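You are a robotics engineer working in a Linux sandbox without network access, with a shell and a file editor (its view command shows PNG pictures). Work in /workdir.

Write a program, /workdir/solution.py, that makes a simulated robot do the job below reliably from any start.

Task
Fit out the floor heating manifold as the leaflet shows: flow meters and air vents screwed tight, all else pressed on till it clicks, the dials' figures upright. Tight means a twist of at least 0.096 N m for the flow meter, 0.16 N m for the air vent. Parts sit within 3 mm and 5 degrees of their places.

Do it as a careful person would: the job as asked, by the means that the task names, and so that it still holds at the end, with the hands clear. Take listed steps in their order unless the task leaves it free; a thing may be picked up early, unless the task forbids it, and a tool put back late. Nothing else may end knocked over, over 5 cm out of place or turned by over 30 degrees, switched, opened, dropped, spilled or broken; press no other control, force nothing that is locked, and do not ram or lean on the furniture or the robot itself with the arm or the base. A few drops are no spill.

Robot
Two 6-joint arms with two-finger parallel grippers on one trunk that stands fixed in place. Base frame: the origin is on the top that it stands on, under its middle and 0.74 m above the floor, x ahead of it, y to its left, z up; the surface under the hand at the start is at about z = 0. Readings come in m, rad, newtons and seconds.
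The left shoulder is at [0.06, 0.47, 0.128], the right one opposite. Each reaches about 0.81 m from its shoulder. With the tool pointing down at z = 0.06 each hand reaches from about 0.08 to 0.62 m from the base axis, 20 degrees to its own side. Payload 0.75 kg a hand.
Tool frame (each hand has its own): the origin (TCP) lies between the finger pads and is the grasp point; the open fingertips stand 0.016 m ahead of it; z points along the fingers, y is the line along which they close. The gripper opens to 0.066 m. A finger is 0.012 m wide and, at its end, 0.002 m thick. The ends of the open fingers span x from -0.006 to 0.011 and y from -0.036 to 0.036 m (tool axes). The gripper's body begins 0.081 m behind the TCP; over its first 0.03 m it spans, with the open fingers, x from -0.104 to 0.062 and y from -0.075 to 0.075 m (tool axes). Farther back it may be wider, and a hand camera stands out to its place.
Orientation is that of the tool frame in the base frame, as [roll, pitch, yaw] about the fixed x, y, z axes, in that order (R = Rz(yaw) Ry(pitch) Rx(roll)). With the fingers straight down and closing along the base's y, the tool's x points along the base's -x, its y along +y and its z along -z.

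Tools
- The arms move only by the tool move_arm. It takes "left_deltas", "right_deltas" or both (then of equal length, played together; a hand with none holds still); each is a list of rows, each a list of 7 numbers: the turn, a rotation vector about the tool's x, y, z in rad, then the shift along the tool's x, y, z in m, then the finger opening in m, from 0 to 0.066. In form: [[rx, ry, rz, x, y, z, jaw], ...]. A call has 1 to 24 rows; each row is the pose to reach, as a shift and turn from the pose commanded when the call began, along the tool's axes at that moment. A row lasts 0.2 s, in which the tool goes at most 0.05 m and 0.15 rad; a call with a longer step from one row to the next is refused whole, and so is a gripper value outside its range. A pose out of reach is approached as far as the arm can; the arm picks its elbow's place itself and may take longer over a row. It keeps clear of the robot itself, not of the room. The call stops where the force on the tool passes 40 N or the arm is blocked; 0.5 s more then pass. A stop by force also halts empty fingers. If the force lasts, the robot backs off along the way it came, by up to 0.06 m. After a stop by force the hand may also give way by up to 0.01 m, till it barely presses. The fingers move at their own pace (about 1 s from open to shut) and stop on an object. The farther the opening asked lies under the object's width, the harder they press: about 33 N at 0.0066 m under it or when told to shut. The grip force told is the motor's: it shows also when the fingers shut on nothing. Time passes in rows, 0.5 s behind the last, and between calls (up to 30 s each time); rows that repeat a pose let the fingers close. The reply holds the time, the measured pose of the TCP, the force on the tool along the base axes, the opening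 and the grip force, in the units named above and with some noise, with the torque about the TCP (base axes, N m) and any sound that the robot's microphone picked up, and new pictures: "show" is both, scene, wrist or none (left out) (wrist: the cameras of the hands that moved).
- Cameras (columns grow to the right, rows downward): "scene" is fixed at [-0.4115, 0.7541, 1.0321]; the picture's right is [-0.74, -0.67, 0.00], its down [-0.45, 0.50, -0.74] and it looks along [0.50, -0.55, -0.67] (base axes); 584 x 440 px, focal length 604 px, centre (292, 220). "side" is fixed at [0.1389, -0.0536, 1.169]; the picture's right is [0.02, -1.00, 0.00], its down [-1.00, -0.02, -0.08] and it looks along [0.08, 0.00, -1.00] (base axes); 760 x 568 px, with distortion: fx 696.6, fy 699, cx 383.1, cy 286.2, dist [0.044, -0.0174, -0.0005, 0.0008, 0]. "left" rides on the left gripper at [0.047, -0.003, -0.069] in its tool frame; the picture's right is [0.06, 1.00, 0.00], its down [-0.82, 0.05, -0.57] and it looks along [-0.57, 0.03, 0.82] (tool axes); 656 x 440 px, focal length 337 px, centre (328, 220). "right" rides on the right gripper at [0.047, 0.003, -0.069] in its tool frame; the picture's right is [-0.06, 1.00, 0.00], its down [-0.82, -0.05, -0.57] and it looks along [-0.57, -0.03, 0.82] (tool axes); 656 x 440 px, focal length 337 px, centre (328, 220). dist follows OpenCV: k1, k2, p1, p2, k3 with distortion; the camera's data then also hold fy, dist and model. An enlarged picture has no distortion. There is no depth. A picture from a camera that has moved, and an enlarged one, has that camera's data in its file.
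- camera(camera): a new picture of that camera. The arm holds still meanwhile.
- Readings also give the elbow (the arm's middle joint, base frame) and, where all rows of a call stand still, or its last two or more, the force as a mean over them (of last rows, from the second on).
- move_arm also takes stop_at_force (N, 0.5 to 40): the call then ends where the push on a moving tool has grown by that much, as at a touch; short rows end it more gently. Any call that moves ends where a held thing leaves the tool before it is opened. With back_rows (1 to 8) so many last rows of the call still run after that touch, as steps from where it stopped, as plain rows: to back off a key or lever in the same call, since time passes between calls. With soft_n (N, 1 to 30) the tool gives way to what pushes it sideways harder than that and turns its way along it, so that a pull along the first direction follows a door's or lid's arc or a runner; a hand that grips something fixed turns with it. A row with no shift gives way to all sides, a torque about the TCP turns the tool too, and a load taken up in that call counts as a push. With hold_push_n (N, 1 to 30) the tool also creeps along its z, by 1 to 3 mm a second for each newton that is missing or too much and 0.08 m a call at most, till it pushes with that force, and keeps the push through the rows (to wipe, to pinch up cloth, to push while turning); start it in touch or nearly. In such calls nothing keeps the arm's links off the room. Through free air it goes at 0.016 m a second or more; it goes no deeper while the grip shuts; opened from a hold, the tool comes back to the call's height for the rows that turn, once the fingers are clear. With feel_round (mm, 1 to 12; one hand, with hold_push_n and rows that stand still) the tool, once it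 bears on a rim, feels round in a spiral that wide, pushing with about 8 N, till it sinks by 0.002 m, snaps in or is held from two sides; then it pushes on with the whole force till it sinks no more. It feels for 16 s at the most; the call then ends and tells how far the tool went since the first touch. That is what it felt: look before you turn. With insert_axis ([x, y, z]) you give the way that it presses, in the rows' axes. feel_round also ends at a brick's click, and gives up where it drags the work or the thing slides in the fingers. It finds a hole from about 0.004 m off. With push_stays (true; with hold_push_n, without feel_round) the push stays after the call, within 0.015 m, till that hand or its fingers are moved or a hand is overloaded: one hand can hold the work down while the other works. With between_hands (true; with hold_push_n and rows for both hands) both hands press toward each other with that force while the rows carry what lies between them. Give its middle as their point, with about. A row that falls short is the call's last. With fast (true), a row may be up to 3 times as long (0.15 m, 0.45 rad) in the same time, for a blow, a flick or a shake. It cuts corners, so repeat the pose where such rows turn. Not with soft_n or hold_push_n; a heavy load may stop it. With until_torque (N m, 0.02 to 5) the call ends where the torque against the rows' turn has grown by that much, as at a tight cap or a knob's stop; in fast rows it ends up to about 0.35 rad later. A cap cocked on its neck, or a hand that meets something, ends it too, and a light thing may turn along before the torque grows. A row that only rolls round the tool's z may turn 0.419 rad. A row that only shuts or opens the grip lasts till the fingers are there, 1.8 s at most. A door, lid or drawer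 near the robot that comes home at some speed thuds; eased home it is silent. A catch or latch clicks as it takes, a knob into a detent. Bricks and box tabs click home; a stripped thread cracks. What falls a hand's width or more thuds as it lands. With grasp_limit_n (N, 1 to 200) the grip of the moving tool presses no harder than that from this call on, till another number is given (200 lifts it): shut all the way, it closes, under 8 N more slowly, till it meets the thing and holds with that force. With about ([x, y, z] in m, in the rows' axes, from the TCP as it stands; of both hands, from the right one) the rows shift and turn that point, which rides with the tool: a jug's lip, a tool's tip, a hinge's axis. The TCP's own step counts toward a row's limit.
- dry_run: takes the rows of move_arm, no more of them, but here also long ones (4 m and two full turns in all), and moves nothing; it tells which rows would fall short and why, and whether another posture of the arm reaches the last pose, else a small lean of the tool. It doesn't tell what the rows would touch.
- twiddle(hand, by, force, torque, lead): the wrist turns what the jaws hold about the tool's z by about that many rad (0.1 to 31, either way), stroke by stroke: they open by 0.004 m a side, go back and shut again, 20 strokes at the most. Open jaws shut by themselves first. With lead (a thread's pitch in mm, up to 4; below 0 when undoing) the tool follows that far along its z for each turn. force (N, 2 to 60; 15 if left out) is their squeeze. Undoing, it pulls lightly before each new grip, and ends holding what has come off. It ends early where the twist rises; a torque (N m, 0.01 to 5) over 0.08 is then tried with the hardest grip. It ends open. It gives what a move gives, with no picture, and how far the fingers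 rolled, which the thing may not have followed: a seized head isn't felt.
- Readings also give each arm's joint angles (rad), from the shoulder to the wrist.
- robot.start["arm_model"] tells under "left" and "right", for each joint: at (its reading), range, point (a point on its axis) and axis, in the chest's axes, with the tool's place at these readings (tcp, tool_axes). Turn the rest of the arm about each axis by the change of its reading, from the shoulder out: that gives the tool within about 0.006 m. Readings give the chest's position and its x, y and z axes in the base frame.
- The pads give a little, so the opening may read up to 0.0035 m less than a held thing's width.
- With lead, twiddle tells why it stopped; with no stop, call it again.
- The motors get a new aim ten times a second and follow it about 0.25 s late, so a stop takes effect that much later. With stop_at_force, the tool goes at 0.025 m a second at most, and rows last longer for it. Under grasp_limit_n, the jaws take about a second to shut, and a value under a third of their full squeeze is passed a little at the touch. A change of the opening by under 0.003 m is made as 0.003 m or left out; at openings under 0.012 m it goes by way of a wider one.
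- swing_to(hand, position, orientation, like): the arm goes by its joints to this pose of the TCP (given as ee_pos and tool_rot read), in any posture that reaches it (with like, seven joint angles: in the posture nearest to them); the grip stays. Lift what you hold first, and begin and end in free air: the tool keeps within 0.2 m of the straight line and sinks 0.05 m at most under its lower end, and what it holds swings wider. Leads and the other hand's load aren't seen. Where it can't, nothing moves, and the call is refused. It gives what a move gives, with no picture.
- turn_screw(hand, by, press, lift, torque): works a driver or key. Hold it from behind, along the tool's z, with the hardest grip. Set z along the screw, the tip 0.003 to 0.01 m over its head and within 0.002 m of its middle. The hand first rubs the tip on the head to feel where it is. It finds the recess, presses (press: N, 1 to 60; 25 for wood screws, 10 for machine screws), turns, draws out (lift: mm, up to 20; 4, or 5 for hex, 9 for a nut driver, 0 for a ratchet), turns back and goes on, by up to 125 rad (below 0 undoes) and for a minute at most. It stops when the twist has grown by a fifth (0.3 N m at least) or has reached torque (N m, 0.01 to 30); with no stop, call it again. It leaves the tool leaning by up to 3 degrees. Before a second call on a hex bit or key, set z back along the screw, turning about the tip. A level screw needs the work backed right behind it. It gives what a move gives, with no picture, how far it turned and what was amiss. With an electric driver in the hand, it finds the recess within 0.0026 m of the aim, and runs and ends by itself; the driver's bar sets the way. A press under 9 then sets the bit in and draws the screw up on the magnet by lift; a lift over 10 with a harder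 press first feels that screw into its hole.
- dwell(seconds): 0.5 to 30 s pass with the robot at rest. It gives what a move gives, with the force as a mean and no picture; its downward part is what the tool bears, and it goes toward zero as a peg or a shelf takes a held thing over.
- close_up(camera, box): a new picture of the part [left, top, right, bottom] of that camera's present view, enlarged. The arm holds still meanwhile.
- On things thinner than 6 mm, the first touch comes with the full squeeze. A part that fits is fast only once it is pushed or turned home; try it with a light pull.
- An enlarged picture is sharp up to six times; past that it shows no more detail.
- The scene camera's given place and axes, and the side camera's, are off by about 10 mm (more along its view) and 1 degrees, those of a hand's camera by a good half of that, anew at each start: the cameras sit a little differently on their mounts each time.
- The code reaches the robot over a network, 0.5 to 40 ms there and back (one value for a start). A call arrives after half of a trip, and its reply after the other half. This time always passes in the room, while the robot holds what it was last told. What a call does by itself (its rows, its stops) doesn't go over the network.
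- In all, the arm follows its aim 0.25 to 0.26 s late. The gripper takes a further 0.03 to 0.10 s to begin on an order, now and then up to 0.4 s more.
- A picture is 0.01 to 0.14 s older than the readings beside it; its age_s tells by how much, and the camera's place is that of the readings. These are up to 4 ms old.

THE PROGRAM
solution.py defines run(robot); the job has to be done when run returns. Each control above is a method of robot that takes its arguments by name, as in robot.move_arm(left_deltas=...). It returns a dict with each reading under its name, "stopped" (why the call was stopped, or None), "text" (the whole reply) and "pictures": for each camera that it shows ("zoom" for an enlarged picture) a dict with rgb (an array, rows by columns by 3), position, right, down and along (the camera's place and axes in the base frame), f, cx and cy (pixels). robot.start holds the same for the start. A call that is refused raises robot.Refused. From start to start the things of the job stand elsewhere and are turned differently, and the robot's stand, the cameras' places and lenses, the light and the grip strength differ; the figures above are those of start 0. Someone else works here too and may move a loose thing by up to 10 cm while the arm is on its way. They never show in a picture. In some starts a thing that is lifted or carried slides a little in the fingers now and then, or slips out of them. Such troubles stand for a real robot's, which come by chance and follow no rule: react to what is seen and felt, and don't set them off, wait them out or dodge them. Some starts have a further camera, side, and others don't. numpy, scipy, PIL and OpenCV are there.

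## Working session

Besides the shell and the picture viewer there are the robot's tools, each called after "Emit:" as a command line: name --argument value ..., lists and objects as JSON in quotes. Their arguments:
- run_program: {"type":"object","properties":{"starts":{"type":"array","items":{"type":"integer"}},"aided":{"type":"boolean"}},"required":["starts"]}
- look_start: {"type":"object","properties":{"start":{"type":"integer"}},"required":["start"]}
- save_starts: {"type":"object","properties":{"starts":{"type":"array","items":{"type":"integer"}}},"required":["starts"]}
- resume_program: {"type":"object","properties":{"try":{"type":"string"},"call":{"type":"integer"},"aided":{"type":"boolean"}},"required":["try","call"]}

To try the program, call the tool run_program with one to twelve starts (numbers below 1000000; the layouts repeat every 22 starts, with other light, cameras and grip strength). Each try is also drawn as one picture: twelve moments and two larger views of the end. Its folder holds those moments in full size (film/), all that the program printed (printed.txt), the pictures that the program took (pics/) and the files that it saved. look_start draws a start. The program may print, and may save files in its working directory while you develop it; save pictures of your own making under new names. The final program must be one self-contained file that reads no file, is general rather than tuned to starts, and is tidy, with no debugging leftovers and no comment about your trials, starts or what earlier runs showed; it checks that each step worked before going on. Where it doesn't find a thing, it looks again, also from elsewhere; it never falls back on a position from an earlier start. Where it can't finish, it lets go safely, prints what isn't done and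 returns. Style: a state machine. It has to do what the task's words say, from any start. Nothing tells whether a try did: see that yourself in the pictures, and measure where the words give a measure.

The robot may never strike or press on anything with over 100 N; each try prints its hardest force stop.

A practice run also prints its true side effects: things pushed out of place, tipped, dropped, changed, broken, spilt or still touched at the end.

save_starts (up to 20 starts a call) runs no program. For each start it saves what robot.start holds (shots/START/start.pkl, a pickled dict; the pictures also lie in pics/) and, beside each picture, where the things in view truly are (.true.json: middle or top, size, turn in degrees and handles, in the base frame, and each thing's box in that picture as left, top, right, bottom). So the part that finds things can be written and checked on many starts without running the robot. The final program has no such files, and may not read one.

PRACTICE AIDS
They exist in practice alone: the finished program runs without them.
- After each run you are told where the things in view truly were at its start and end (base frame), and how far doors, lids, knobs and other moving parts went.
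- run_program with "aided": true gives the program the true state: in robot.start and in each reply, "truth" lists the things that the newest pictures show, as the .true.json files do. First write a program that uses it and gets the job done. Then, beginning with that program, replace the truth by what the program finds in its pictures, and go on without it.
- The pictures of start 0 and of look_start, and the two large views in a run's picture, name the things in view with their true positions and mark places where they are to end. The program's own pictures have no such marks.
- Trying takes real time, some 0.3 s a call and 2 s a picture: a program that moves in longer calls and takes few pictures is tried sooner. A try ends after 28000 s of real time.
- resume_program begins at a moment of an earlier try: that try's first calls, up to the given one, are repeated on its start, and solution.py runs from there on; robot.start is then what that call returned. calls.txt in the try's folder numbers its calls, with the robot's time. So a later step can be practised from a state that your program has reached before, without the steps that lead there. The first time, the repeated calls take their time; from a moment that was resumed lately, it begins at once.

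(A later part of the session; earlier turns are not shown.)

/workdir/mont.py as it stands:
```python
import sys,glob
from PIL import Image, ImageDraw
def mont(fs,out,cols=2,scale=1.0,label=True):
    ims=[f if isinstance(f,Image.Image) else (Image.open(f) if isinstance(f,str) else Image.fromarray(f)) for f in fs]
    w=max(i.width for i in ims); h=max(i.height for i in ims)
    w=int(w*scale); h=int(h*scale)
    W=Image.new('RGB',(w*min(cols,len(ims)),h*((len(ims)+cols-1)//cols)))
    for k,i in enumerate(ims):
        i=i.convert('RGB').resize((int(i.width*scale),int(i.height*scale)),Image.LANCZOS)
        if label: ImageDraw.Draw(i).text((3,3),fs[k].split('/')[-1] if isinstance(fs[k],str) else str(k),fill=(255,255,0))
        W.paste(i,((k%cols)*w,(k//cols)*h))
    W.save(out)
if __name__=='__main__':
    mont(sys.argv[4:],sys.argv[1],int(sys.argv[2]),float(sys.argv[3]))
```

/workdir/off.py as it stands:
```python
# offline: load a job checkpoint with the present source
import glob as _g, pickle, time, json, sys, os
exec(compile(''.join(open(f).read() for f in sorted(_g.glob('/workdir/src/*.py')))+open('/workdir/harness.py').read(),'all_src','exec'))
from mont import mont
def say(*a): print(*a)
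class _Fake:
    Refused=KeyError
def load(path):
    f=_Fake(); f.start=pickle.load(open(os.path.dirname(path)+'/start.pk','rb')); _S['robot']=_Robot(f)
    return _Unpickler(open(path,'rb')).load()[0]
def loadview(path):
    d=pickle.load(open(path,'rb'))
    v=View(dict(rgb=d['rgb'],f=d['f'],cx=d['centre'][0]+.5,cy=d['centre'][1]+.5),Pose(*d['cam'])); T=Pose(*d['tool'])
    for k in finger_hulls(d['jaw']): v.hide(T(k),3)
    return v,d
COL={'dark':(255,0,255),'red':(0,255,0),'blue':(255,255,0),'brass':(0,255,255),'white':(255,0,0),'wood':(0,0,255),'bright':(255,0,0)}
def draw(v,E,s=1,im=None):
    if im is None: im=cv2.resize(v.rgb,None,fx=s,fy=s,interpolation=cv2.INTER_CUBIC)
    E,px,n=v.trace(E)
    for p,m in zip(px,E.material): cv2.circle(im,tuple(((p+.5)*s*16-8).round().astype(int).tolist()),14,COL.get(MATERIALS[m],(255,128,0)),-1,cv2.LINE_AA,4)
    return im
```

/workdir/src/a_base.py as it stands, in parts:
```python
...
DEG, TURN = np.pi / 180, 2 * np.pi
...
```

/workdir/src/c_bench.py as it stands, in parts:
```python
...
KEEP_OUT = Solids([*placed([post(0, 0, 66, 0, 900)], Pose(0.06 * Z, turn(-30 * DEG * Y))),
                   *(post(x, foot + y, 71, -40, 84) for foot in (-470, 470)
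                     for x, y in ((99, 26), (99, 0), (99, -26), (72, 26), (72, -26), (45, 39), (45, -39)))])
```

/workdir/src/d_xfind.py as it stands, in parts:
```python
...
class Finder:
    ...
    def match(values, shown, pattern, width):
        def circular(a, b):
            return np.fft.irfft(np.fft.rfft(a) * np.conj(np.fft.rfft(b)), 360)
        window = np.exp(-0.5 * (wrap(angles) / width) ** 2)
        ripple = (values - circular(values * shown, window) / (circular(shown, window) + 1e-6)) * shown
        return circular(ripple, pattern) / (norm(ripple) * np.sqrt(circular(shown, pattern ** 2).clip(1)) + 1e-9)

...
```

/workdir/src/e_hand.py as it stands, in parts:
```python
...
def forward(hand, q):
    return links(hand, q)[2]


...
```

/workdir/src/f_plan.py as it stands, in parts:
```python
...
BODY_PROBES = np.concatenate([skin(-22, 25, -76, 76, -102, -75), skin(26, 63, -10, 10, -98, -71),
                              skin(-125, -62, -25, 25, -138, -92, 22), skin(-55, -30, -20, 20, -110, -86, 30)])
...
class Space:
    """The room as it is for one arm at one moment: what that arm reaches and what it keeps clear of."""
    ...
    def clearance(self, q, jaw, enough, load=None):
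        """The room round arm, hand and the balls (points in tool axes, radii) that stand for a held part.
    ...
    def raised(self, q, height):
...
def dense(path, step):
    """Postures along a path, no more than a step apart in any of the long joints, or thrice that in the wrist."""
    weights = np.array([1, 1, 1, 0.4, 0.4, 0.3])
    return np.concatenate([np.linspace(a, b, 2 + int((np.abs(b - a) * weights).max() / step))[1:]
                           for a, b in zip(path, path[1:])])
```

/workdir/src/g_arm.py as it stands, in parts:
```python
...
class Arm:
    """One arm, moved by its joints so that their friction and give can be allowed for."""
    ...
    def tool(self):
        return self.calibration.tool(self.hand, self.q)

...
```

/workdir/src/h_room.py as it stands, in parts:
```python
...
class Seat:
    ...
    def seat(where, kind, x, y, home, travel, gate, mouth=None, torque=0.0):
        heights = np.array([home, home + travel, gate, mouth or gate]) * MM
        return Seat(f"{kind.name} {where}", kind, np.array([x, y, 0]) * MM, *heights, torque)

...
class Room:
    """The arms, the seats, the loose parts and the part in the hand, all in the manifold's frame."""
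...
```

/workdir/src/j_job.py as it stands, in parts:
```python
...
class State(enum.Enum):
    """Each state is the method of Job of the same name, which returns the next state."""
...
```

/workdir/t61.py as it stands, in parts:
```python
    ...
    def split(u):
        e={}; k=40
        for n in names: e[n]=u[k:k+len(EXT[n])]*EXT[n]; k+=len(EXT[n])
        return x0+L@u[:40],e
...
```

View /workdir/v/a.png

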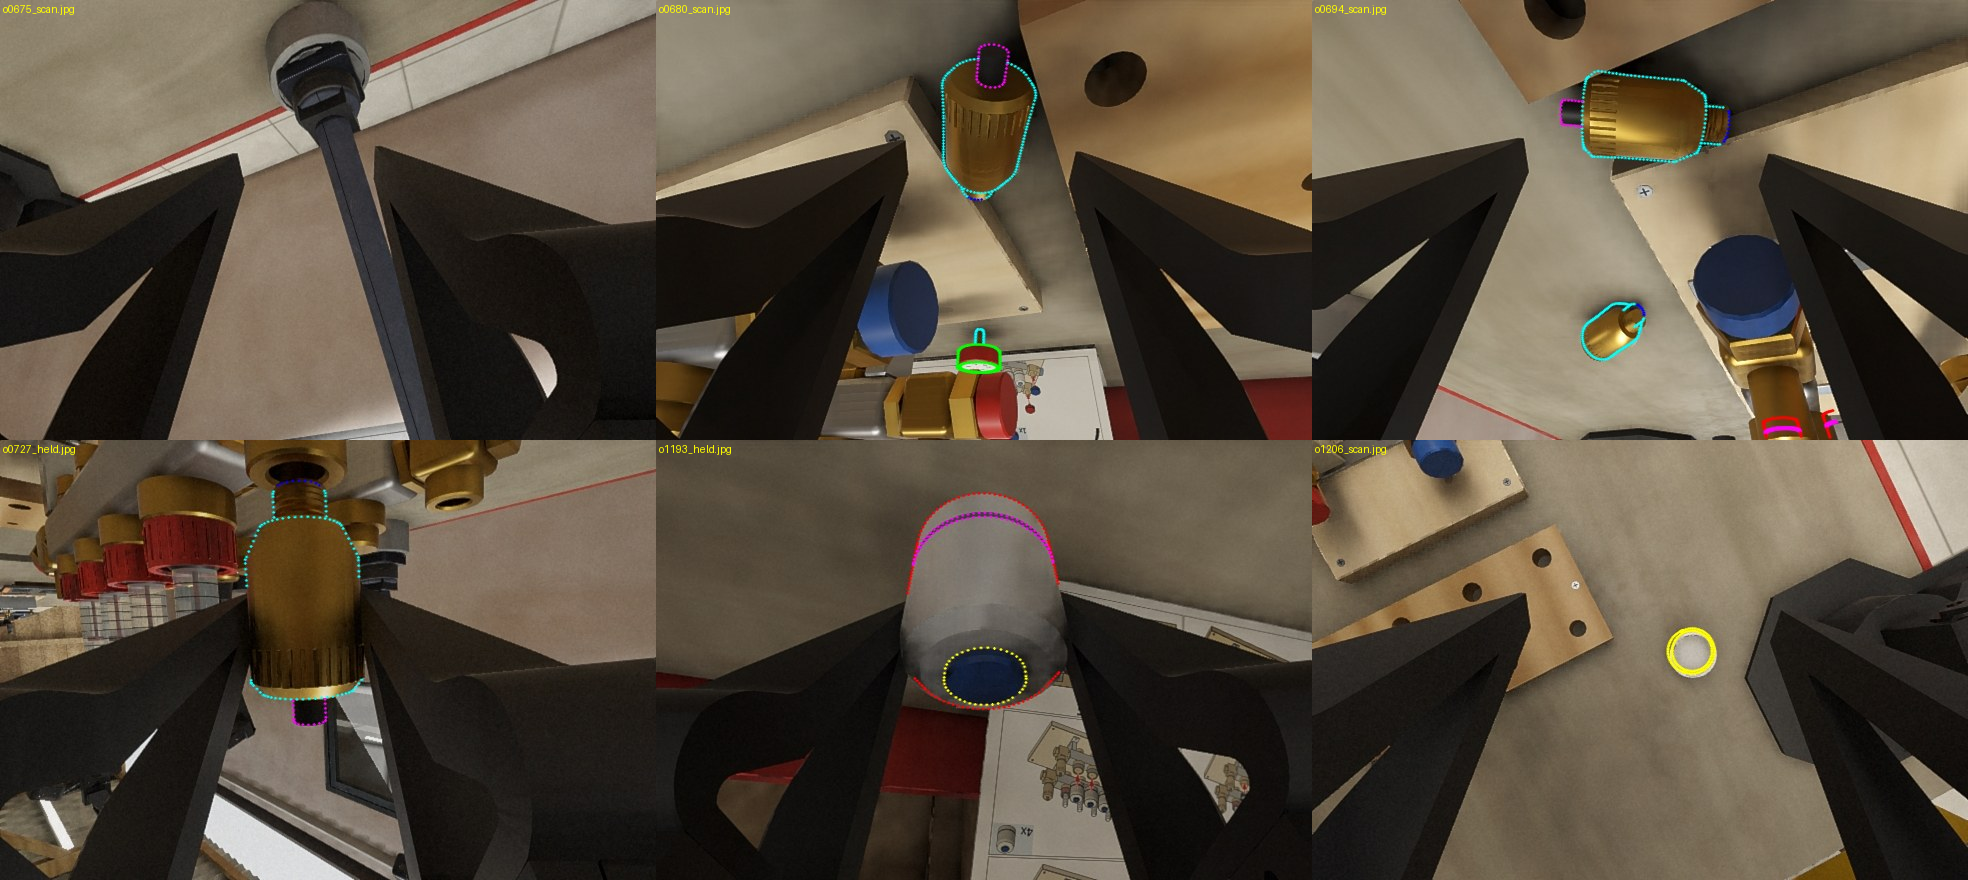

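```bash
cd /workdir && cat > t68.py <<'EOF'
exec(open('off.py').read())
import re
np.set_printoptions(precision=0,suppress=True)
def _f(s,path,*a,**k): s.q=np.array(path[-1]); s.aim=s.q
Arm.follow=_f; Arm.swing=lambda s,q: setattr(s,'in_step',True)
class Stop(Exception): pass
def _stop(*a,**k): raise Stop
Room.look=_stop
_r=Space.route
def route(s,goal,jaw,load=None):
    t=time.time(); r=_r(s,goal,jaw,load)
    if r is None or 'v' in sys.argv:
        T=lambda q:s.arm.calibration.tool(s.arm.hand,q).p*1e3
        print('   route',r and len(r),s.arm.hand,T(s.arm.q),s.arm.q/DEG,'->',T(goal),goal/DEG,'clear',[round(s.clearance(q,jaw,.02,load)*1e3,1) for q in (s.arm.q,goal)],'%.1fs'%(time.time()-t))
    if r is None:
        start=s.arm.q
        for height in (.12,.2,.26,.32):
            path=[*s.raised(start,height),*s.raised(goal,height),goal]; D=dense([start,*path],.035)
            c=[s.clearance(q,jaw,.02,load) for q in D]; k=np.argmin(c[2:-2])+2
            print('      h',height,len(path),'min %.1f'%(c[k]*1e3),k,len(D),T(D[k]),'keepout %.1f'%(1e3*KEEP_OUT.clearance(forward(s.arm.hand,D[k])(BODY_PROBES),.002,.02)),(np.array(c[:4]+c[-4:])*1e3))
    return r
Space.route=route
for d in sorted(_g.glob('runs/%s_start*'%sys.argv[1])):
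    L=open(d+'/dev.txt').read().split('\n'); last=None
    for l in L:
        m=re.match(r'\d+ #(\d+) ([A-Z_]+) ',l)
        if m: last=m
        if 'no clear way' in l:
            # the checkpoint of that call may have been overwritten by a later state
            job,state,_=None,None,None
            f=d+'/j%04d.pk'%int(last[1]); job=load(f); st=State[last[2]]
            print(d,last[0],job.seat and job.seat.name)
            if st is State.APPROACH: job.spoilt=job.spoilt[:-1]
            try: getattr(job,st.name.lower())()
            except (Stop,Mishap) as e: print('   ->',type(e).__name__,e)
EOF
python3 t68.py 034 2>&1 | cut -c1-210
```

```text
runs/034_start0 308 #210 APPROACH  None
   route None left [-159.  111.   65.] [-82.   5. 117.  -6.  43. 149.] -> [-197.  138.   44.] [-117.   10.  138.   84.   49. -140.] clear [np.float64(20.0), np.float64(20.0)] 0.2s
      h 0.12 3 min -18.0 26 50 [-162.  153.   97.] keepout -18.0 [20. 20. 20. 20. 20. 20. 20. 20.]
      h 0.2 3 min 5.5 28 58 [-165.  144.  178.] keepout 5.5 [20. 20. 20. 20. 20. 20. 20. 20.]
      h 0.26 3 min 11.5 58 64 [-200.  119.  123.] keepout 11.5 [20. 20. 20. 20. 15. 19. 20. 20.]
      h 0.32 3 min 3.1 66 72 [-202.  110.  132.] keepout 3.1 [20. 20. 20. 20.  9. 15. 20. 20.]
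   -> Mishap there is no clear way
runs/034_start0 312 #214 APPROACH  None
   route None left [-156.  119.  110.] [-82.   0. 114.  -6.  51. 149.] -> [-197.  138.   44.] [-117.   10.  138.   84.   49. -140.] clear [np.float64(20.0), np.float64(20.0)] 0.2s
      h 0.12 2 min -15.1 24 48 [-161.  157.   93.] keepout -15.1 [20. 20. 20. 20. 20. 20. 20. 20.]
      h 0.2 3 min 9.4 27 57 [-163.  147.  177.] keepout 9.4 [20. 20. 20. 20. 20. 20. 20. 20.]
      h 0.26 3 min 11.5 56 62 [-200.  119.  123.] keepout 11.5 [20. 20. 20. 20. 15. 19. 20. 20.]
      h 0.32 3 min 3.1 63 69 [-202.  110.  132.] keepout 3.1 [20. 20. 20. 20.  9. 15. 20. 20.]
   -> Mishap there is no clear way
runs/034_start0 344 #243 APPROACH  None
   route None left [-164.  115.   64.] [-84.   5. 118.  -5.  43. 147.] -> [-198.  138.   44.] [-117.   10.  139.   86.   48. -141.] clear [np.float64(20.0), np.float64(20.0)] 0.2s
      h 0.12 3 min -16.1 26 50 [-163.  153.   99.] keepout -16.1 [20. 20. 20. 20. 20. 20. 20. 20.]
      h 0.2 3 min 6.6 28 58 [-166.  144.  179.] keepout 6.6 [20. 20. 20. 20. 20. 20. 20. 20.]
      h 0.26 3 min 13.8 58 64 [-200.  119.  124.] keepout 13.8 [20. 20. 20. 20. 17. 20. 20. 20.]
      h 0.32 3 min 5.2 66 72 [-202.  110.  133.] keepout 5.2 [20. 20. 20. 20. 11. 17. 20. 20.]
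   -> Mishap there is no clear way
runs/034_start0 541 #391 SET_DOWN  None
   route None left [-64. 206.  57.] [-66.  -5. 132.   2.  38.  25.] -> [-162.  101.   59.] [-80.  12. 109. -12.  52. 109.] clear [np.float64(14.4), np.float64(9.2)] 0.0s
      h 0.12 3 min 8.7 7 21 [-88. 171. 122.] keepout 20.0 [14. 13. 16. 20. 20. 18. 13.  9.]
      h 0.2 3 min 9.2 2 31 [-60. 199.  97.] keepout 20.0 [12. 10.  9. 15. 20. 15. 12.  9.]
      h 0.26 3 min 5.1 2 43 [-59. 196.  92.] keepout 20.0 [11.  8.  5.  6. 15. 12. 10.  9.]
      h 0.32 3 min 1.2 3 57 [-56. 190. 100.] keepout 20.0 [10.  6.  2.  1. 12. 10.  9.  9.]
   -> Mishap there is no clear way
runs/034_start0 1090 #800 SET_DOWN  None
   route None left [ 36. 219.  61.] [-35.   5. 124. -38.  46. -79.] -> [-157.   28.   66.] [-79.  19.  98. -20.  50.  69.] clear [np.float64(17.5), np.float64(8.0)] 0.0s
      h 0.12 3 min -5.2 19 30 [-77.  76. 121.] keepout 20.0 [13. 11. 11. 15. 18. 12. 10.  8.]
      h 0.2 3 min 6.2 2 41 [ 40. 212. 113.] keepout 20.0 [10.  7.  6. 14. 13. 11. 10.  8.]
      h 0.26 3 min 2.5 3 53 [ 44. 208. 117.] keepout 20.0 [11.  5.  3.  3. 11. 11.  9.  8.]
      h 0.32 3 min -1.1 3 69 [ 47. 204. 111.] keepout 20.0 [11.  4.  0. -1. 11.  9.  8.  8.]
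   -> Mishap there is no clear way
runs/034_start4 61 #36 CARRY  flow meter 1
   route None right [-131.  -25.   53.] [  79.   16.  125. -144.   20.  149.] -> [ 48.  67. 171.] [ 59.  33.  60.  11.  47. 160.] clear [np.float64(18.1), np.float64(11.0)] 0.0s
      h 0.12 2 min -0.4 31 39 [ 43.  38. 156.] keepout 20.0 [19. 20. 20. 20.  1.  3.  7. 11.]
      h 0.2 2 min -12.8 3 38 [-81.  -1.  85.] keepout 20.0 [ 12.   8.  -7. -13.  20.  20.  20.  11.]
      h 0.26 2 min -6.4 8 54 [-29.  21. 131.] keepout 20.0 [13. 10. -2. -6. 20. 20. 19. 11.]
      h 0.32 2 min -5.4 2 48 [-94.  -3.  89.] keepout 20.0 [13.  9. -5. -5. 20. 20. 20. 11.]
   -> Mishap there is no clear way
runs/034_start4 63 #39 CARRY  flow meter 1
   route None right [-131.  -26.   72.] [  79.   13.  124. -137.   17.  142.] -> [ 48.  67. 171.] [ 59.  33.  60.  11.  47. 160.] clear [np.float64(20.0), np.float64(11.0)] 0.0s
      h 0.12 2 min -0.6 30 38 [ 43.  38. 156.] keepout 20.0 [20. 20. 20. 20.  1.  3.  7. 11.]
      h 0.2 2 min -5.3 3 38 [-83.  -1. 102.] keepout 20.0 [19.  7. -5. -5. 20. 20. 20. 11.]
      h 0.26 2 min -4.6 4 54 [-76.   7. 116.] keepout 20.0 [20. 10. -2. -4. 20. 20. 19. 11.]
      h 0.32 2 min -2.1 3 48 [-83.   1. 117.] keepout 20.0 [20.  7. -2. -2. 20. 20. 20. 11.]
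   -> Mishap there is no clear way
runs/034_start4 1164 #854 SCREW  air vent on the return bar
    strokes left lean -32 angle 100
    strokes right lean 0 angle 330
   route None right [ -94. -111.  140.] [ 90.  35.  83. -57. 108. -58.] -> [ -50. -135.  184.] [  60.   11.   83.    2.   86. -165.] clear [np.float64(9.7), np.float64(20.0)] 0.0s
      h 0.12 1 min -11.5 7 16 [ -62. -145.  135.] keepout 20.0 [ 6.  6.  0. -4. -2.  2. 12. 20.]
      h 0.2 3 min -1.0 10 20 [ -58. -145.  172.] keepout 20.0 [ 3. 10. 20. 20. 20. 20. 20. 20.]
      h 0.26 3 min 19.1 2 29 [ -93. -105.  200.] keepout 19.1 [ 3. 10. 19. 20. 20. 20. 20. 20.]
      h 0.32 3 min 13.2 2 43 [ -92. -100.  189.] keepout 13.2 [ 5.  6. 13. 20. 20. 20. 20. 20.]
   -> Mishap there is no clear way
runs/034_start6 1524 #1155 SET_DOWN  None
   route None left [105. 149.  75.] [-33.  55.  45. -47.  81.  91.] -> [-225.  127.   75.] [-64.  36.  79. -43.  85. 115.] clear [np.float64(9.5), np.float64(20.0)] 0.0s
      h 0.12 3 min -16.3 12 24 [-70. 104. 120.] keepout 20.0 [11. 12. 12. -2. 20. 20. 20. 20.]
      h 0.2 3 min 3.4 2 28 [ 97. 153. 151.] keepout 20.0 [10.  6.  3. 16. 20. 20. 20. 20.]
      h 0.26 3 min 2.3 2 38 [ 96. 153. 139.] keepout 20.0 [ 9.  8.  2.  4. 20. 20. 20. 20.]
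      h 0.32 3 min -0.1 3 52 [ 91. 156. 156.] keepout 20.0 [ 9.  7.  2. -0. 20. 20. 20. 20.]
   -> Mishap there is no clear way
runs/034_start6 1527 #1158 SET_DOWN  None
   route None left [105. 149.  94.] [-33.  54.  42. -47.  84.  88.] -> [-225.  127.   75.] [-64.  36.  79. -43.  85. 115.] clear [np.float64(11.8), np.float64(20.0)] 0.0s
      h 0.12 3 min -16.6 11 23 [-70. 104. 120.] keepout 20.0 [12. 12. -2. -8. 20. 20. 20. 20.]
      h 0.2 3 min 16.2 2 27 [ 94. 155. 174.] keepout 20.0 [ 9.  4. 16. 20. 20. 20. 20. 20.]
      h 0.26 3 min 3.4 2 37 [ 94. 155. 159.] keepout 20.0 [10.  4.  3. 13. 20. 20. 20. 20.]
      h 0.32 3 min 0.6 2 51 [ 93. 155. 155.] keepout 20.0 [10.  4.  1. 11. 20. 20. 20. 20.]
   -> Mishap there is no clear way
runs/034_start6 1530 #1161 SET_DOWN  None
   route None left [104. 149. 112.] [-33.  54.  39. -47.  86.  86.] -> [-225.  127.   75.] [-64.  36.  79. -43.  85. 115.] clear [np.float64(12.2), np.float64(20.0)] 0.0s
      h 0.12 2 min -16.3 9 21 [-70. 104. 116.] keepout 20.0 [ -4.  -8. -10.  -8.  20.  20.  20.  20.]
      h 0.2 3 min 16.4 2 27 [ 93. 156. 179.] keepout 20.0 [ 7.  5. 16. 20. 20. 20. 20. 20.]
      h 0.26 3 min 14.3 2 37 [ 92. 156. 170.] keepout 20.0 [ 7.  3. 14. 18. 20. 20. 20. 20.]
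      h 0.32 3 min 12.8 2 51 [ 91. 156. 168.] keepout 20.0 [ 6.  3. 13. 16. 20. 20. 20. 20.]
   -> Mishap there is no clear way
runs/034_start8 1578 #1184 CARRY  valve actuator 1
   route None right [ 176. -220.   74.] [26. 28. 81. -2. 54.  6.] -> [-49.  77. 158.] [64. 38. 48.  2. 77. -8.] clear [np.float64(20.0), np.float64(6.5)] 0.1s
      h 0.12 2 min -7.5 14 22 [ 62. -14. 145.] keepout 20.0 [20. 20. 20. 20.  7.  0. -1.  6.]
      h 0.2 3 min -1.0 23 36 [ 33.  15. 202.] keepout 20.0 [20. 20. 20. 20.  7.  7.  7.  6.]
      h 0.26 3 min 7.9 38 41 [-57.  61. 200.] keepout 20.0 [20. 20. 20. 20. 20.  8.  0.  6.]
      h 0.32 3 min 9.0 49 52 [-57.  62. 201.] keepout 20.0 [20. 20. 20. 20. 20.  9.  0.  6.]
   -> Mishap there is no clear way
runs/034_start8 1581 #1187 CARRY  valve actuator 1
   route None right [ 177. -219.   96.] [26. 27. 79. -1. 58.  6.] -> [-49.  77. 158.] [64. 38. 48.  2. 77. -8.] clear [np.float64(20.0), np.float64(6.5)] 0.2s
      h 0.12 2 min -7.5 13 21 [ 62. -14. 145.] keepout 20.0 [20. 20. 20. 20.  7.  0. -0.  6.]
      h 0.2 3 min -1.1 21 34 [ 33.  15. 202.] keepout 20.0 [20. 20. 20. 20.  7.  7.  7.  6.]
      h 0.26 3 min 7.9 37 40 [-57.  61. 200.] keepout 20.0 [20. 20. 20. 20. 20.  8.  0.  6.]
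      h 0.32 3 min 9.0 48 51 [-57.  62. 201.] keepout 20.0 [20. 20. 20. 20. 20.  9.  0.  6.]
   -> Mishap there is no clear way
runs/034_start8 1583 #1190 CARRY  valve actuator 1
   route None right [ 177. -219.  117.] [26. 26. 76. -1. 61.  6.] -> [-49.  77. 158.] [64. 37. 48.  2. 77. -8.] clear [np.float64(20.0), np.float64(6.5)] 0.1s
      h 0.12 1 min -7.6 12 19 [ 48.   1. 146.] keepout 20.0 [20. 20. 20. 20.  7.  0. -0.  6.]
      h 0.2 3 min -1.1 20 33 [ 33.  15. 202.] keepout 20.0 [20. 20. 20. 20.  7.  7.  7.  6.]
      h 0.26 3 min 7.9 36 39 [-57.  61. 200.] keepout 20.0 [20. 20. 20. 20. 20.  8.  0.  6.]
      h 0.32 3 min 9.0 38 41 [-57.  62. 201.] keepout 20.0 [20. 20. 20. 20. 20.  9.  0.  6.]
   -> Mishap there is no clear way
```

```bash
cd /workdir && wc -l src/*.py && cat src/j_job.py
```

```text
   103 src/a_base.py
   227 src/b_shapes.py
    94 src/c_bench.py
   142 src/c_parts.py
   168 src/d_view.py
   226 src/d_xfind.py
   181 src/e_hand.py
   189 src/f_plan.py
   171 src/g_arm.py
   262 src/h_room.py
   143 src/i_choose.py
   423 src/j_job.py
  2329 total


# ---------------------------------------------------------------- the job

class State(enum.Enum):
    """Each state is the method of Job of the same name, which returns the next state."""
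    LOCATE = "find the manifold and the leaflet"
    PLAN = "choose the next part"
    SEARCH = "look for a part that is missing"
    APPROACH = "bring the hand over the part"
    GRASP = "take the part"
    CARRY = "bring the part over its seat"
    SET_DOWN = "lay the part on the table for another grip"
    INSERT = "put the part into its seat"
    PRESS = "press the part till it clicks"
    RELEASE = "let go of the part in its seat"
    SCREW = "screw the part tight"
    CHECK = "look at the part in its seat"
    RECOVER = "get clear after a mishap"
    FINISH = "let go, withdraw and report"
    END = "end"


MOST_STATES, MOST_TRIES, MOST_SEARCHES, MOST_MISHAPS = 900, 10, 30, 60
# Poses of the left tool from which to look at the manifold: x, y, z in mm, yaw and tilt in degrees.
FIRST_VIEWS = ((-125, 120, 280, -25, 5), (-20, 70, 210, -110, -20), (20, 150, 220, 10, 5), (-70, 140, 270, -40, 0),
               (-40, 230, 280, -70, 0), (-60, 30, 260, -50, -15), (-150, 40, 260, 0, 10))
# Offsets at which a part is tried on its seat: along the hand, where its camera judges worst, and sideways.
PECKS = np.array([(0, 0), (1.3, 0), (-1.3, 0), (0.6, 1.2), (-0.6, -1.2), (-0.6, 1.2), (0.6, -1.2), (2.6, 0), (-2.6, 0)]) * MM
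ENTRY = 3.3 * MM  # how far under the rim a part has to get
FIRM_PUSH, HARDEST_PUSH = 36, 48
THREAD_PITCH, THREAD_TURNS = 1.6 * MM, 2.8
TIGHT_MARGIN = 1.25


class Job:
    def __init__(self, robot):
        self.room = Room(robot)
        self.arm = self.room.arms[0]
        self.pick = self.seat = self.spin = None
        self.spoilt = []
        self.searches = self.mishaps = self.fumbles = 0

    def run(self, state=State.LOCATE):
        for count in itertools.count():
            if state is State.END:
                return
            state = self.step(State.FINISH if count == MOST_STATES else state)

    def step(self, state):
        try:
            return getattr(self, state.name.lower())()
        except Mishap as mishap:
            print(f"Could not {state.value}: {mishap}.")
            self.mishaps += 1
            return State.RECOVER if self.mishaps < MOST_MISHAPS else State.FINISH

    # -- moves and looks that several states use

    def go(self, arm, q, opening=None):
        """Takes an arm to a posture through free air."""
        held = self.room.held
        if not arm.in_step:
            arm.swing(arm.q)
        load = held and (held.pose(held.kind.shape.hull), 0)
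        path = self.room.space(arm).route(q, max(arm.jaw, min(opening or 0, JAW_OPEN)), load)
        if path is None:
            raise Mishap("there is no clear way")
        arm.grip = opening or arm.grip
        arm.follow(path, spin=0.135 if held else 0.25)

    def travel(self, arm, q, opening=None):
        """The same, once the other arm is out of the way."""
        for other in self.room.arms:
            if other is not arm and not other.at_rest:
                self.arm = other
                self.go(other, REST, JAW_OPEN)
        self.arm = arm
        self.go(arm, q, opening)

    def travel_to(self, arm, tool, opening=None):
        q = self.room.space(arm).posture(tool)
        if q is None:
            raise Mishap("a pose is out of reach")
        self.travel(arm, q, opening)

    def look_from(self, arm, q):
        self.travel(arm, q, JAW_OPEN)
        return self.room.look(arm)

    def look_at_held(self):
        """Checks the hold and finds the part in the fingers. Tells whether it was seen."""
        self.arm.check_hold()
        view = self.room.look(self.arm)
        seen = self.room.sight_held(self.arm, view)
        if seen and self.room.held.kind in DIALS:
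            upright = read_dial(view, self.arm.tool @ self.room.held.pose)
            self.room.held.read = upright is not None
            if upright:
                self.room.held.pose = self.arm.tool.inv @ upright
        return seen

    def look_at_seat(self, view):
        """The pose of the part in the seat, a dial's with its x to the top of its figures, or None."""
        pose = self.room.sight_seated(self.arm, view, self.seat)
        return read_dial(view, pose) if pose and self.seat.kind in DIALS else pose

    def sits_well(self, pose):
        """Whether a part in this pose is as far in as it should be by now, and square."""
        seat = self.seat
        if not pose or not (seat.fast or seat.torque):
            return False
        highest = seat.home + 3 * MM if seat.fast else seat.gate - 1.5 * MM
        return bool(pose.p[2] < highest and abs(turn_vector(pose.R)[2]) < 4 * DEG)

    def tool_for(self, height, offset=0):
        """The tool's pose that has the held part upright over its seat at this height."""
        return self.seat.at(height, self.spin).shifted(offset) @ self.room.held.pose.inv

    @property
    def held_end(self):
        return (self.arm.tool @ self.room.held.pose).p

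    @property
    def held_grip(self):
        return Grip(self.room.held.pose.inv, self.arm.width)

    def let_go(self):
        self.arm.relax()
        self.room.held = None
        self.arm.set_grip(max(self.arm.jaw, self.arm.width) + PLAY)
        self.arm.line(backed(self.arm.tool, STAND_OFF))

    def hover(self, offset, rim):
        self.arm.line(self.tool_for(rim + 3 * MM, offset), within=0.5 * MM)

    def sink(self, offset, rim, floor):
        """Lowers the part past the rim till it bears on something. Gives the height at which it stops."""
        for height in np.arange(rim - 3.5 * MM, floor - 1.5 * MM, -3 * MM):
            self.arm.line(self.tool_for(height, offset), step=4 * MM)
            if self.held_end[2] - height > 2.6 * MM or self.arm.clicked:
                break
        return self.held_end[2]

    def push(self, force):
        """Presses the part straight down from where it is."""
        offset = (self.held_end - self.seat.spot) * (1, 1, 0)
        self.arm.press(self.tool_for(self.held_end[2], offset), self.held_end, force)

    def feel_rim(self, across):
        """The height at which the part stands on the seat's rim, going by the arm's readings."""
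        gate = self.seat.gate
        for offset in (5 * MM * across, -5 * MM * across):
            self.hover(offset, gate + 1 * MM)
            rim = self.sink(offset, gate, gate - 5 * MM)
            self.arm.line(self.arm.tool.shifted((max(gate - rim, 0) + 3 * MM) * Z))
            if rim > gate - 2.5 * MM:
                return rim
        return gate

    def peck(self, offset, rim):
        """Tries the part on its seat at this offset. Tells whether it went in."""
        self.hover(offset, rim)
        depth = rim - self.sink(offset, rim, rim - self.seat.gate + self.seat.home)
        if 1.2 * MM < depth < ENTRY and not self.arm.clicked:
            self.push(16)
            depth = rim - self.held_end[2]
        if depth < ENTRY and not self.arm.clicked:
            self.arm.line(self.arm.tool.shifted((max(depth, 0) + 3 * MM) * Z))
        return depth >= ENTRY or self.arm.clicked

    def draw_out(self):
        """Lifts the part off its seat, for another try as it is or in a new grip."""
        self.arm.line(self.tool_for(self.seat.mouth + HOVER))
        return State.INSERT if self.seat.tries % 2 else State.SET_DOWN

    def stroke(self, strokes, point):
        """Grips the part in its seat and turns it once, or till it is tight. Gives the number of spins made."""
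        arm, seat, path = self.arm, self.seat, strokes.path
        arm.pinch(seat.kind.width)
        done = 0
        while done < len(path) - 1 and not seat.fast:
            slack = seat.turned < (THREAD_TURNS - 0.9) * TURN
            count = min(9 if slack else 2 if seat.stiff else 5, len(path) - 1 - done)
            arm.follow(arm.q + path[done + 1:done + count + 1] - path[done], spin=strokes.spin, **arm.bearing_down(point, 3))
            done += count
            seat.turned += count * SPINS[1]
            if slack:
                seat.idle_twists += (arm.twist,)
            elif arm.twist - np.median(seat.idle_twists) > TIGHT_MARGIN * seat.torque * math.cos(strokes.lean):
                seat.stiff += 1
            seat.fast = seat.stiff >= 3
        arm.relax()
        arm.set_grip(seat.kind.width + 1.5 * PLAY)
        return done

    # -- the states

    def locate(self):
        room, views = self.room, []
        for arm in room.arms[::-1]:
            side, anchored = SIDE[arm.hand], 0
            for x, y, z, yaw, tilt in FIRST_VIEWS:
                tool = Pose(np.array([x, y * side, z]) * MM, about_z(yaw * side * DEG) @ DOWN @ about_y(tilt * DEG))
                if anchored < 3 and (q := room.space(arm).nearest_posture(tool)) is not None:
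                    view = self.look_from(arm, q)
                    anchored += view.anchored
                    views += [(arm, view)] * view.anchored
            if anchored < 2:
                print("The manifold was not found.")
                return State.FINISH
        room.leaflet = find_leaflet([view for _, view in views])
        room.wonder()
        for arm, view in views:
            room.scan(arm, view)
        return State.PLAN

    def plan(self):
        seats = [seat for seat in self.room.seats if not seat.done]
        if not seats or any(seat.tries >= MOST_TRIES for seat in seats):
            return State.FINISH
        self.seat = next((seat for seat in seats if seat.filled), None)
        if self.seat:
            return State.SCREW
        self.pick = Chooser(self.room, seats[0].kind, self.spoilt).choose()
        return State.APPROACH if self.pick else State.SEARCH

    def search(self):
        room = self.room
        self.searches += 1
        if self.searches > MOST_SEARCHES:
            return State.FINISH
        if self.searches == 1:
            kind = next(seat.kind for seat in room.seats if not seat.done)
            for part in room.loose:
                if part.kind is kind:
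                    part.doubt = 10 * MM
                    room.wonder(part.middle)
        if room.interest.sum() < 15:
            room.wonder()
        if vantage := room.next_vantage():
            room.scan(vantage[0], self.look_from(*vantage))
        return State.PLAN

    def approach(self):
        room, pick = self.room, self.pick
        arm, part, planned = pick.arm, pick.part, pick.tool
        self.spoilt.append(dataclasses.replace(pick, part=dataclasses.replace(part)))
        self.travel_to(arm, backed(planned, STAND_OFF), pick.grip.opening + PLAY)
        view = room.look(arm)
        part.doubt = max(part.doubt, 3 * MM)
        room.scan(arm, view)
        if part not in room.loose:
            return State.PLAN
        if part.kind in DIALS and not part.read and (upright := read_dial(view, part.pose)):
            part.pose, part.read = upright, True
            self.spoilt.pop()
            return State.PLAN
        rating = Chooser(room, part.kind).rate_pick(arm, part, pick.grip, pick.spin, -math.inf)
        shift = planned.twist_to(pick.tool)
        if norm(shift[3:]) > 12 * MM or norm(shift[:3]) > 0.4 or rating < min(0, pick.score - 1.5 * MM):
            return State.PLAN
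        return State.GRASP

    def grasp(self):
        room, pick = self.room, self.pick
        arm, part = pick.arm, pick.part
        if room.space(arm, part).rate([pick.tool], arm.jaw) < GOOD:
            arm.grip = pick.grip.opening
        arm.line(backed(pick.tool, 17 * MM))
        found = room.finder(arm, room.look(arm)).again(part)
        if not found:
            arm.line(backed(pick.tool, STAND_OFF))
            room.lose(part)
            return State.PLAN
        part.pose = found.pose
        arm.line(backed(pick.tool, 15 * MM), within=(0.5 if pick.relay else 1) * MM)
        arm.line(pick.tool, step=6 * MM)
        if (pick.tool.p - arm.tool.p) @ pick.tool.axis > 4 * MM:
            raise Mishap("the fingers met something")
        room.loose.remove(part)
        room.held = Part(part.kind, arm.tool.inv @ part.pose, read=part.read)
        room.held.pose.p[1] -= room.held.pose(pick.grip.pose(0.01 * Z)[2] * Z)[1]
        room.taken = dataclasses.replace(room.held, doubt=(10 if part.propped else 2) * MM)
        self.searches = self.fumbles = 0
        arm.pinch(pick.grip.width)
        arm.line(arm.tool.shifted((2 * LIFT if part.on_seat else LIFT) * Z))
        seen = self.look_at_held()
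        if seen:
            self.spoilt.pop()
        return State.CARRY if seen and not pick.relay else State.SET_DOWN

    def carry(self):
        held, arm = self.room.held, self.arm
        if held.kind in DIALS and not held.read:
            return State.SET_DOWN
        spins = (0.0,) if held.read else tuple(SPINS)
        _, self.spin, self.seat = Chooser(self.room, held.kind).seat_for(arm, self.held_grip, spins)
        if self.seat is None:
            return State.SET_DOWN
        arm.clicked = False
        self.travel_to(arm, self.tool_for(self.seat.mouth + HOVER))
        return State.INSERT if self.look_at_held() else State.SET_DOWN

    def set_down(self):
        room, arm, held, self.seat = self.room, self.arm, self.room.held, None
        chooser = Chooser(room, held.kind)
        staged = chooser.stage(arm, self.held_grip) or next(chooser.stagings(arm, self.held_grip), None)
        laid, tool = staged if staged and self.fumbles < 4 else (self.pick.part, self.pick.part.pose @ held.pose.inv)
        end = tool @ held.pose
        self.travel_to(arm, tool.shifted(LIFT * Z))
        self.look_at_held()
        tool = end @ room.held.pose.inv
        arm.line(tool.shifted(8 * MM * Z))
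        arm.line(tool.shifted(-1.5 * MM * Z), step=4 * MM)
        laid.doubt = 10 * MM
        room.loose.append(laid)
        self.let_go()
        room.scan(arm, room.look(arm))
        return State.PLAN

    def insert(self):
        seat, arm = self.seat, self.arm
        seat.tries += 1
        if seat.mouth > seat.gate:
            arm.line(self.tool_for(seat.mouth + 3 * MM), within=1.2 * MM)
            arm.line(self.tool_for(seat.gate + 8 * MM), step=12 * MM)
        arm.line(self.tool_for(seat.gate + 4 * MM), within=1 * MM)
        if self.look_at_held():
            across = unit(arm.tool.R[:, 1] * (1, 1, 0))
            rim = self.feel_rim(across) if seat.torque else seat.gate
            if any(self.peck(along * np.cross(Z, across) + sideways * across, rim) for along, sideways in PECKS):
                return State.RELEASE if seat.torque else State.PRESS
        return self.draw_out()

    def press(self):
        arm, force, limit = self.arm, 18, min(FIRM_PUSH + 4 * (self.seat.tries - 1), HARDEST_PUSH)
        for _ in range(10):
            if not arm.clicked and self.held_end[2] > self.seat.home - 7 * MM:
                self.push(force)
                force += min(12, 1.2 * (limit - norm(arm.force)))
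        if not arm.clicked:
            arm.relax()
        return State.RELEASE if arm.clicked else self.draw_out()

    def release(self):
        self.seat.filled, self.seat.fast = True, self.arm.clicked and not self.seat.torque
        self.let_go()
        return State.CHECK

    def screw(self):
        room, seat = self.room, self.seat
        seat.tries, seat.stiff = seat.tries + 1, 0
        opening, point = seat.kind.width + 1.5 * PLAY, seat.at(seat.entered + 41 * MM).p
        strokes = max((room.space(arm, seat).strokes(point, opening) for arm in room.arms), key=lambda option: option.value)
        if not strokes.postures:
            raise Mishap("no hand can turn it")
        arm, limit = strokes.arm, seat.turned + 5 * TURN
        self.travel_to(arm, backed(strokes.tools[0], STAND_OFF), opening)
        room.look(arm)
        while seat.turned < limit and not seat.fast:
            first = strokes.tools[0].shifted(-THREAD_PITCH * np.clip(seat.turned / TURN - 0.5, 0, THREAD_TURNS) * Z)
            if norm((first.p - arm.tool.p) * (1, 1, 0.4)) > 1.3 * MM:
                arm.line(first, within=1 * MM)
            done = self.stroke(strokes, point)
            if not seat.fast:
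                arm.follow(arm.q + strokes.path[done - 1::-1] - strokes.path[done], spin=max(strokes.spin, 0.25))
        arm.line(backed(arm.tool, STAND_OFF))
        return State.CHECK

    def check(self):
        room, seat = self.room, self.seat
        pose = self.look_at_seat(room.look(self.arm))
        if not self.sits_well(pose):
            top = seat.part.pose((seat.kind.shape.top + 3 * MM) * Z)
            if vantage := room.vantage([self.arm], top, 0.15, top[None], np.ones(1)):
                pose = self.look_at_seat(self.look_from(*vantage)) or pose
        threaded = bool(pose) and (0 < seat.turned < 4 * TURN or seat.stiff > 0)
        seat.filled = self.sits_well(pose) or threaded
        seat.done = seat.fast = seat.fast and self.sits_well(pose)
        if not seat.filled:
            seat.turned, seat.stiff = 0.0, 0
            if pose:
                room.loose.append(Part(seat.kind, seat.at(pose.p[2], turn_vector(pose.R)[2]), read=seat.kind in DIALS))
            else:
                room.wonder(seat.spot)
        return State.PLAN

    def recover(self):
        room, arm, held, seat = self.room, self.arm, self.room.held, self.seat
        at_seat = held and seat and norm(self.held_end - seat.at(seat.gate).p) < seat.mouth - seat.gate + 2 * HOVER
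        if at_seat and (arm.clicked or not arm.holding):
            return State.RELEASE
        if held and arm.holding:
            self.fumbles += 1
            with contextlib.suppress(Mishap):
                arm.line(arm.tool.shifted((seat.mouth + HOVER - self.held_end[2] if at_seat else 2 * HOVER) * Z))
            return State.CARRY if self.look_at_held() and self.fumbles < 3 and not self.pick.relay else State.SET_DOWN
        if held:
            room.wonder(self.held_end)
        room.held = None
        with contextlib.suppress(Mishap):
            arm.set_grip(arm.grip or max(arm.jaw, arm.width) + PLAY)
            arm.line(backed(arm.tool, STAND_OFF if arm.tool.p[2] < 0.18 else 0))
        if seat and seat.filled and not seat.done:
            return State.CHECK
        room.scan(arm, room.look(arm))
        return State.PLAN

    def finish(self):
        if self.room.held and self.arm.holding:
            with contextlib.suppress(Mishap):
                self.set_down()
        for arm in sorted(self.room.arms, key=lambda arm: arm is not self.arm):
            with contextlib.suppress(Mishap):
                self.go(arm, REST, None if arm.holding else JAW_OPEN)
        undone = [seat.name for seat in self.room.seats if not seat.done]
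        print("Not done: " + ", ".join(undone) if undone else "The manifold is fitted out.")
        return State.END


def run(robot):
    Job(robot).run()
```

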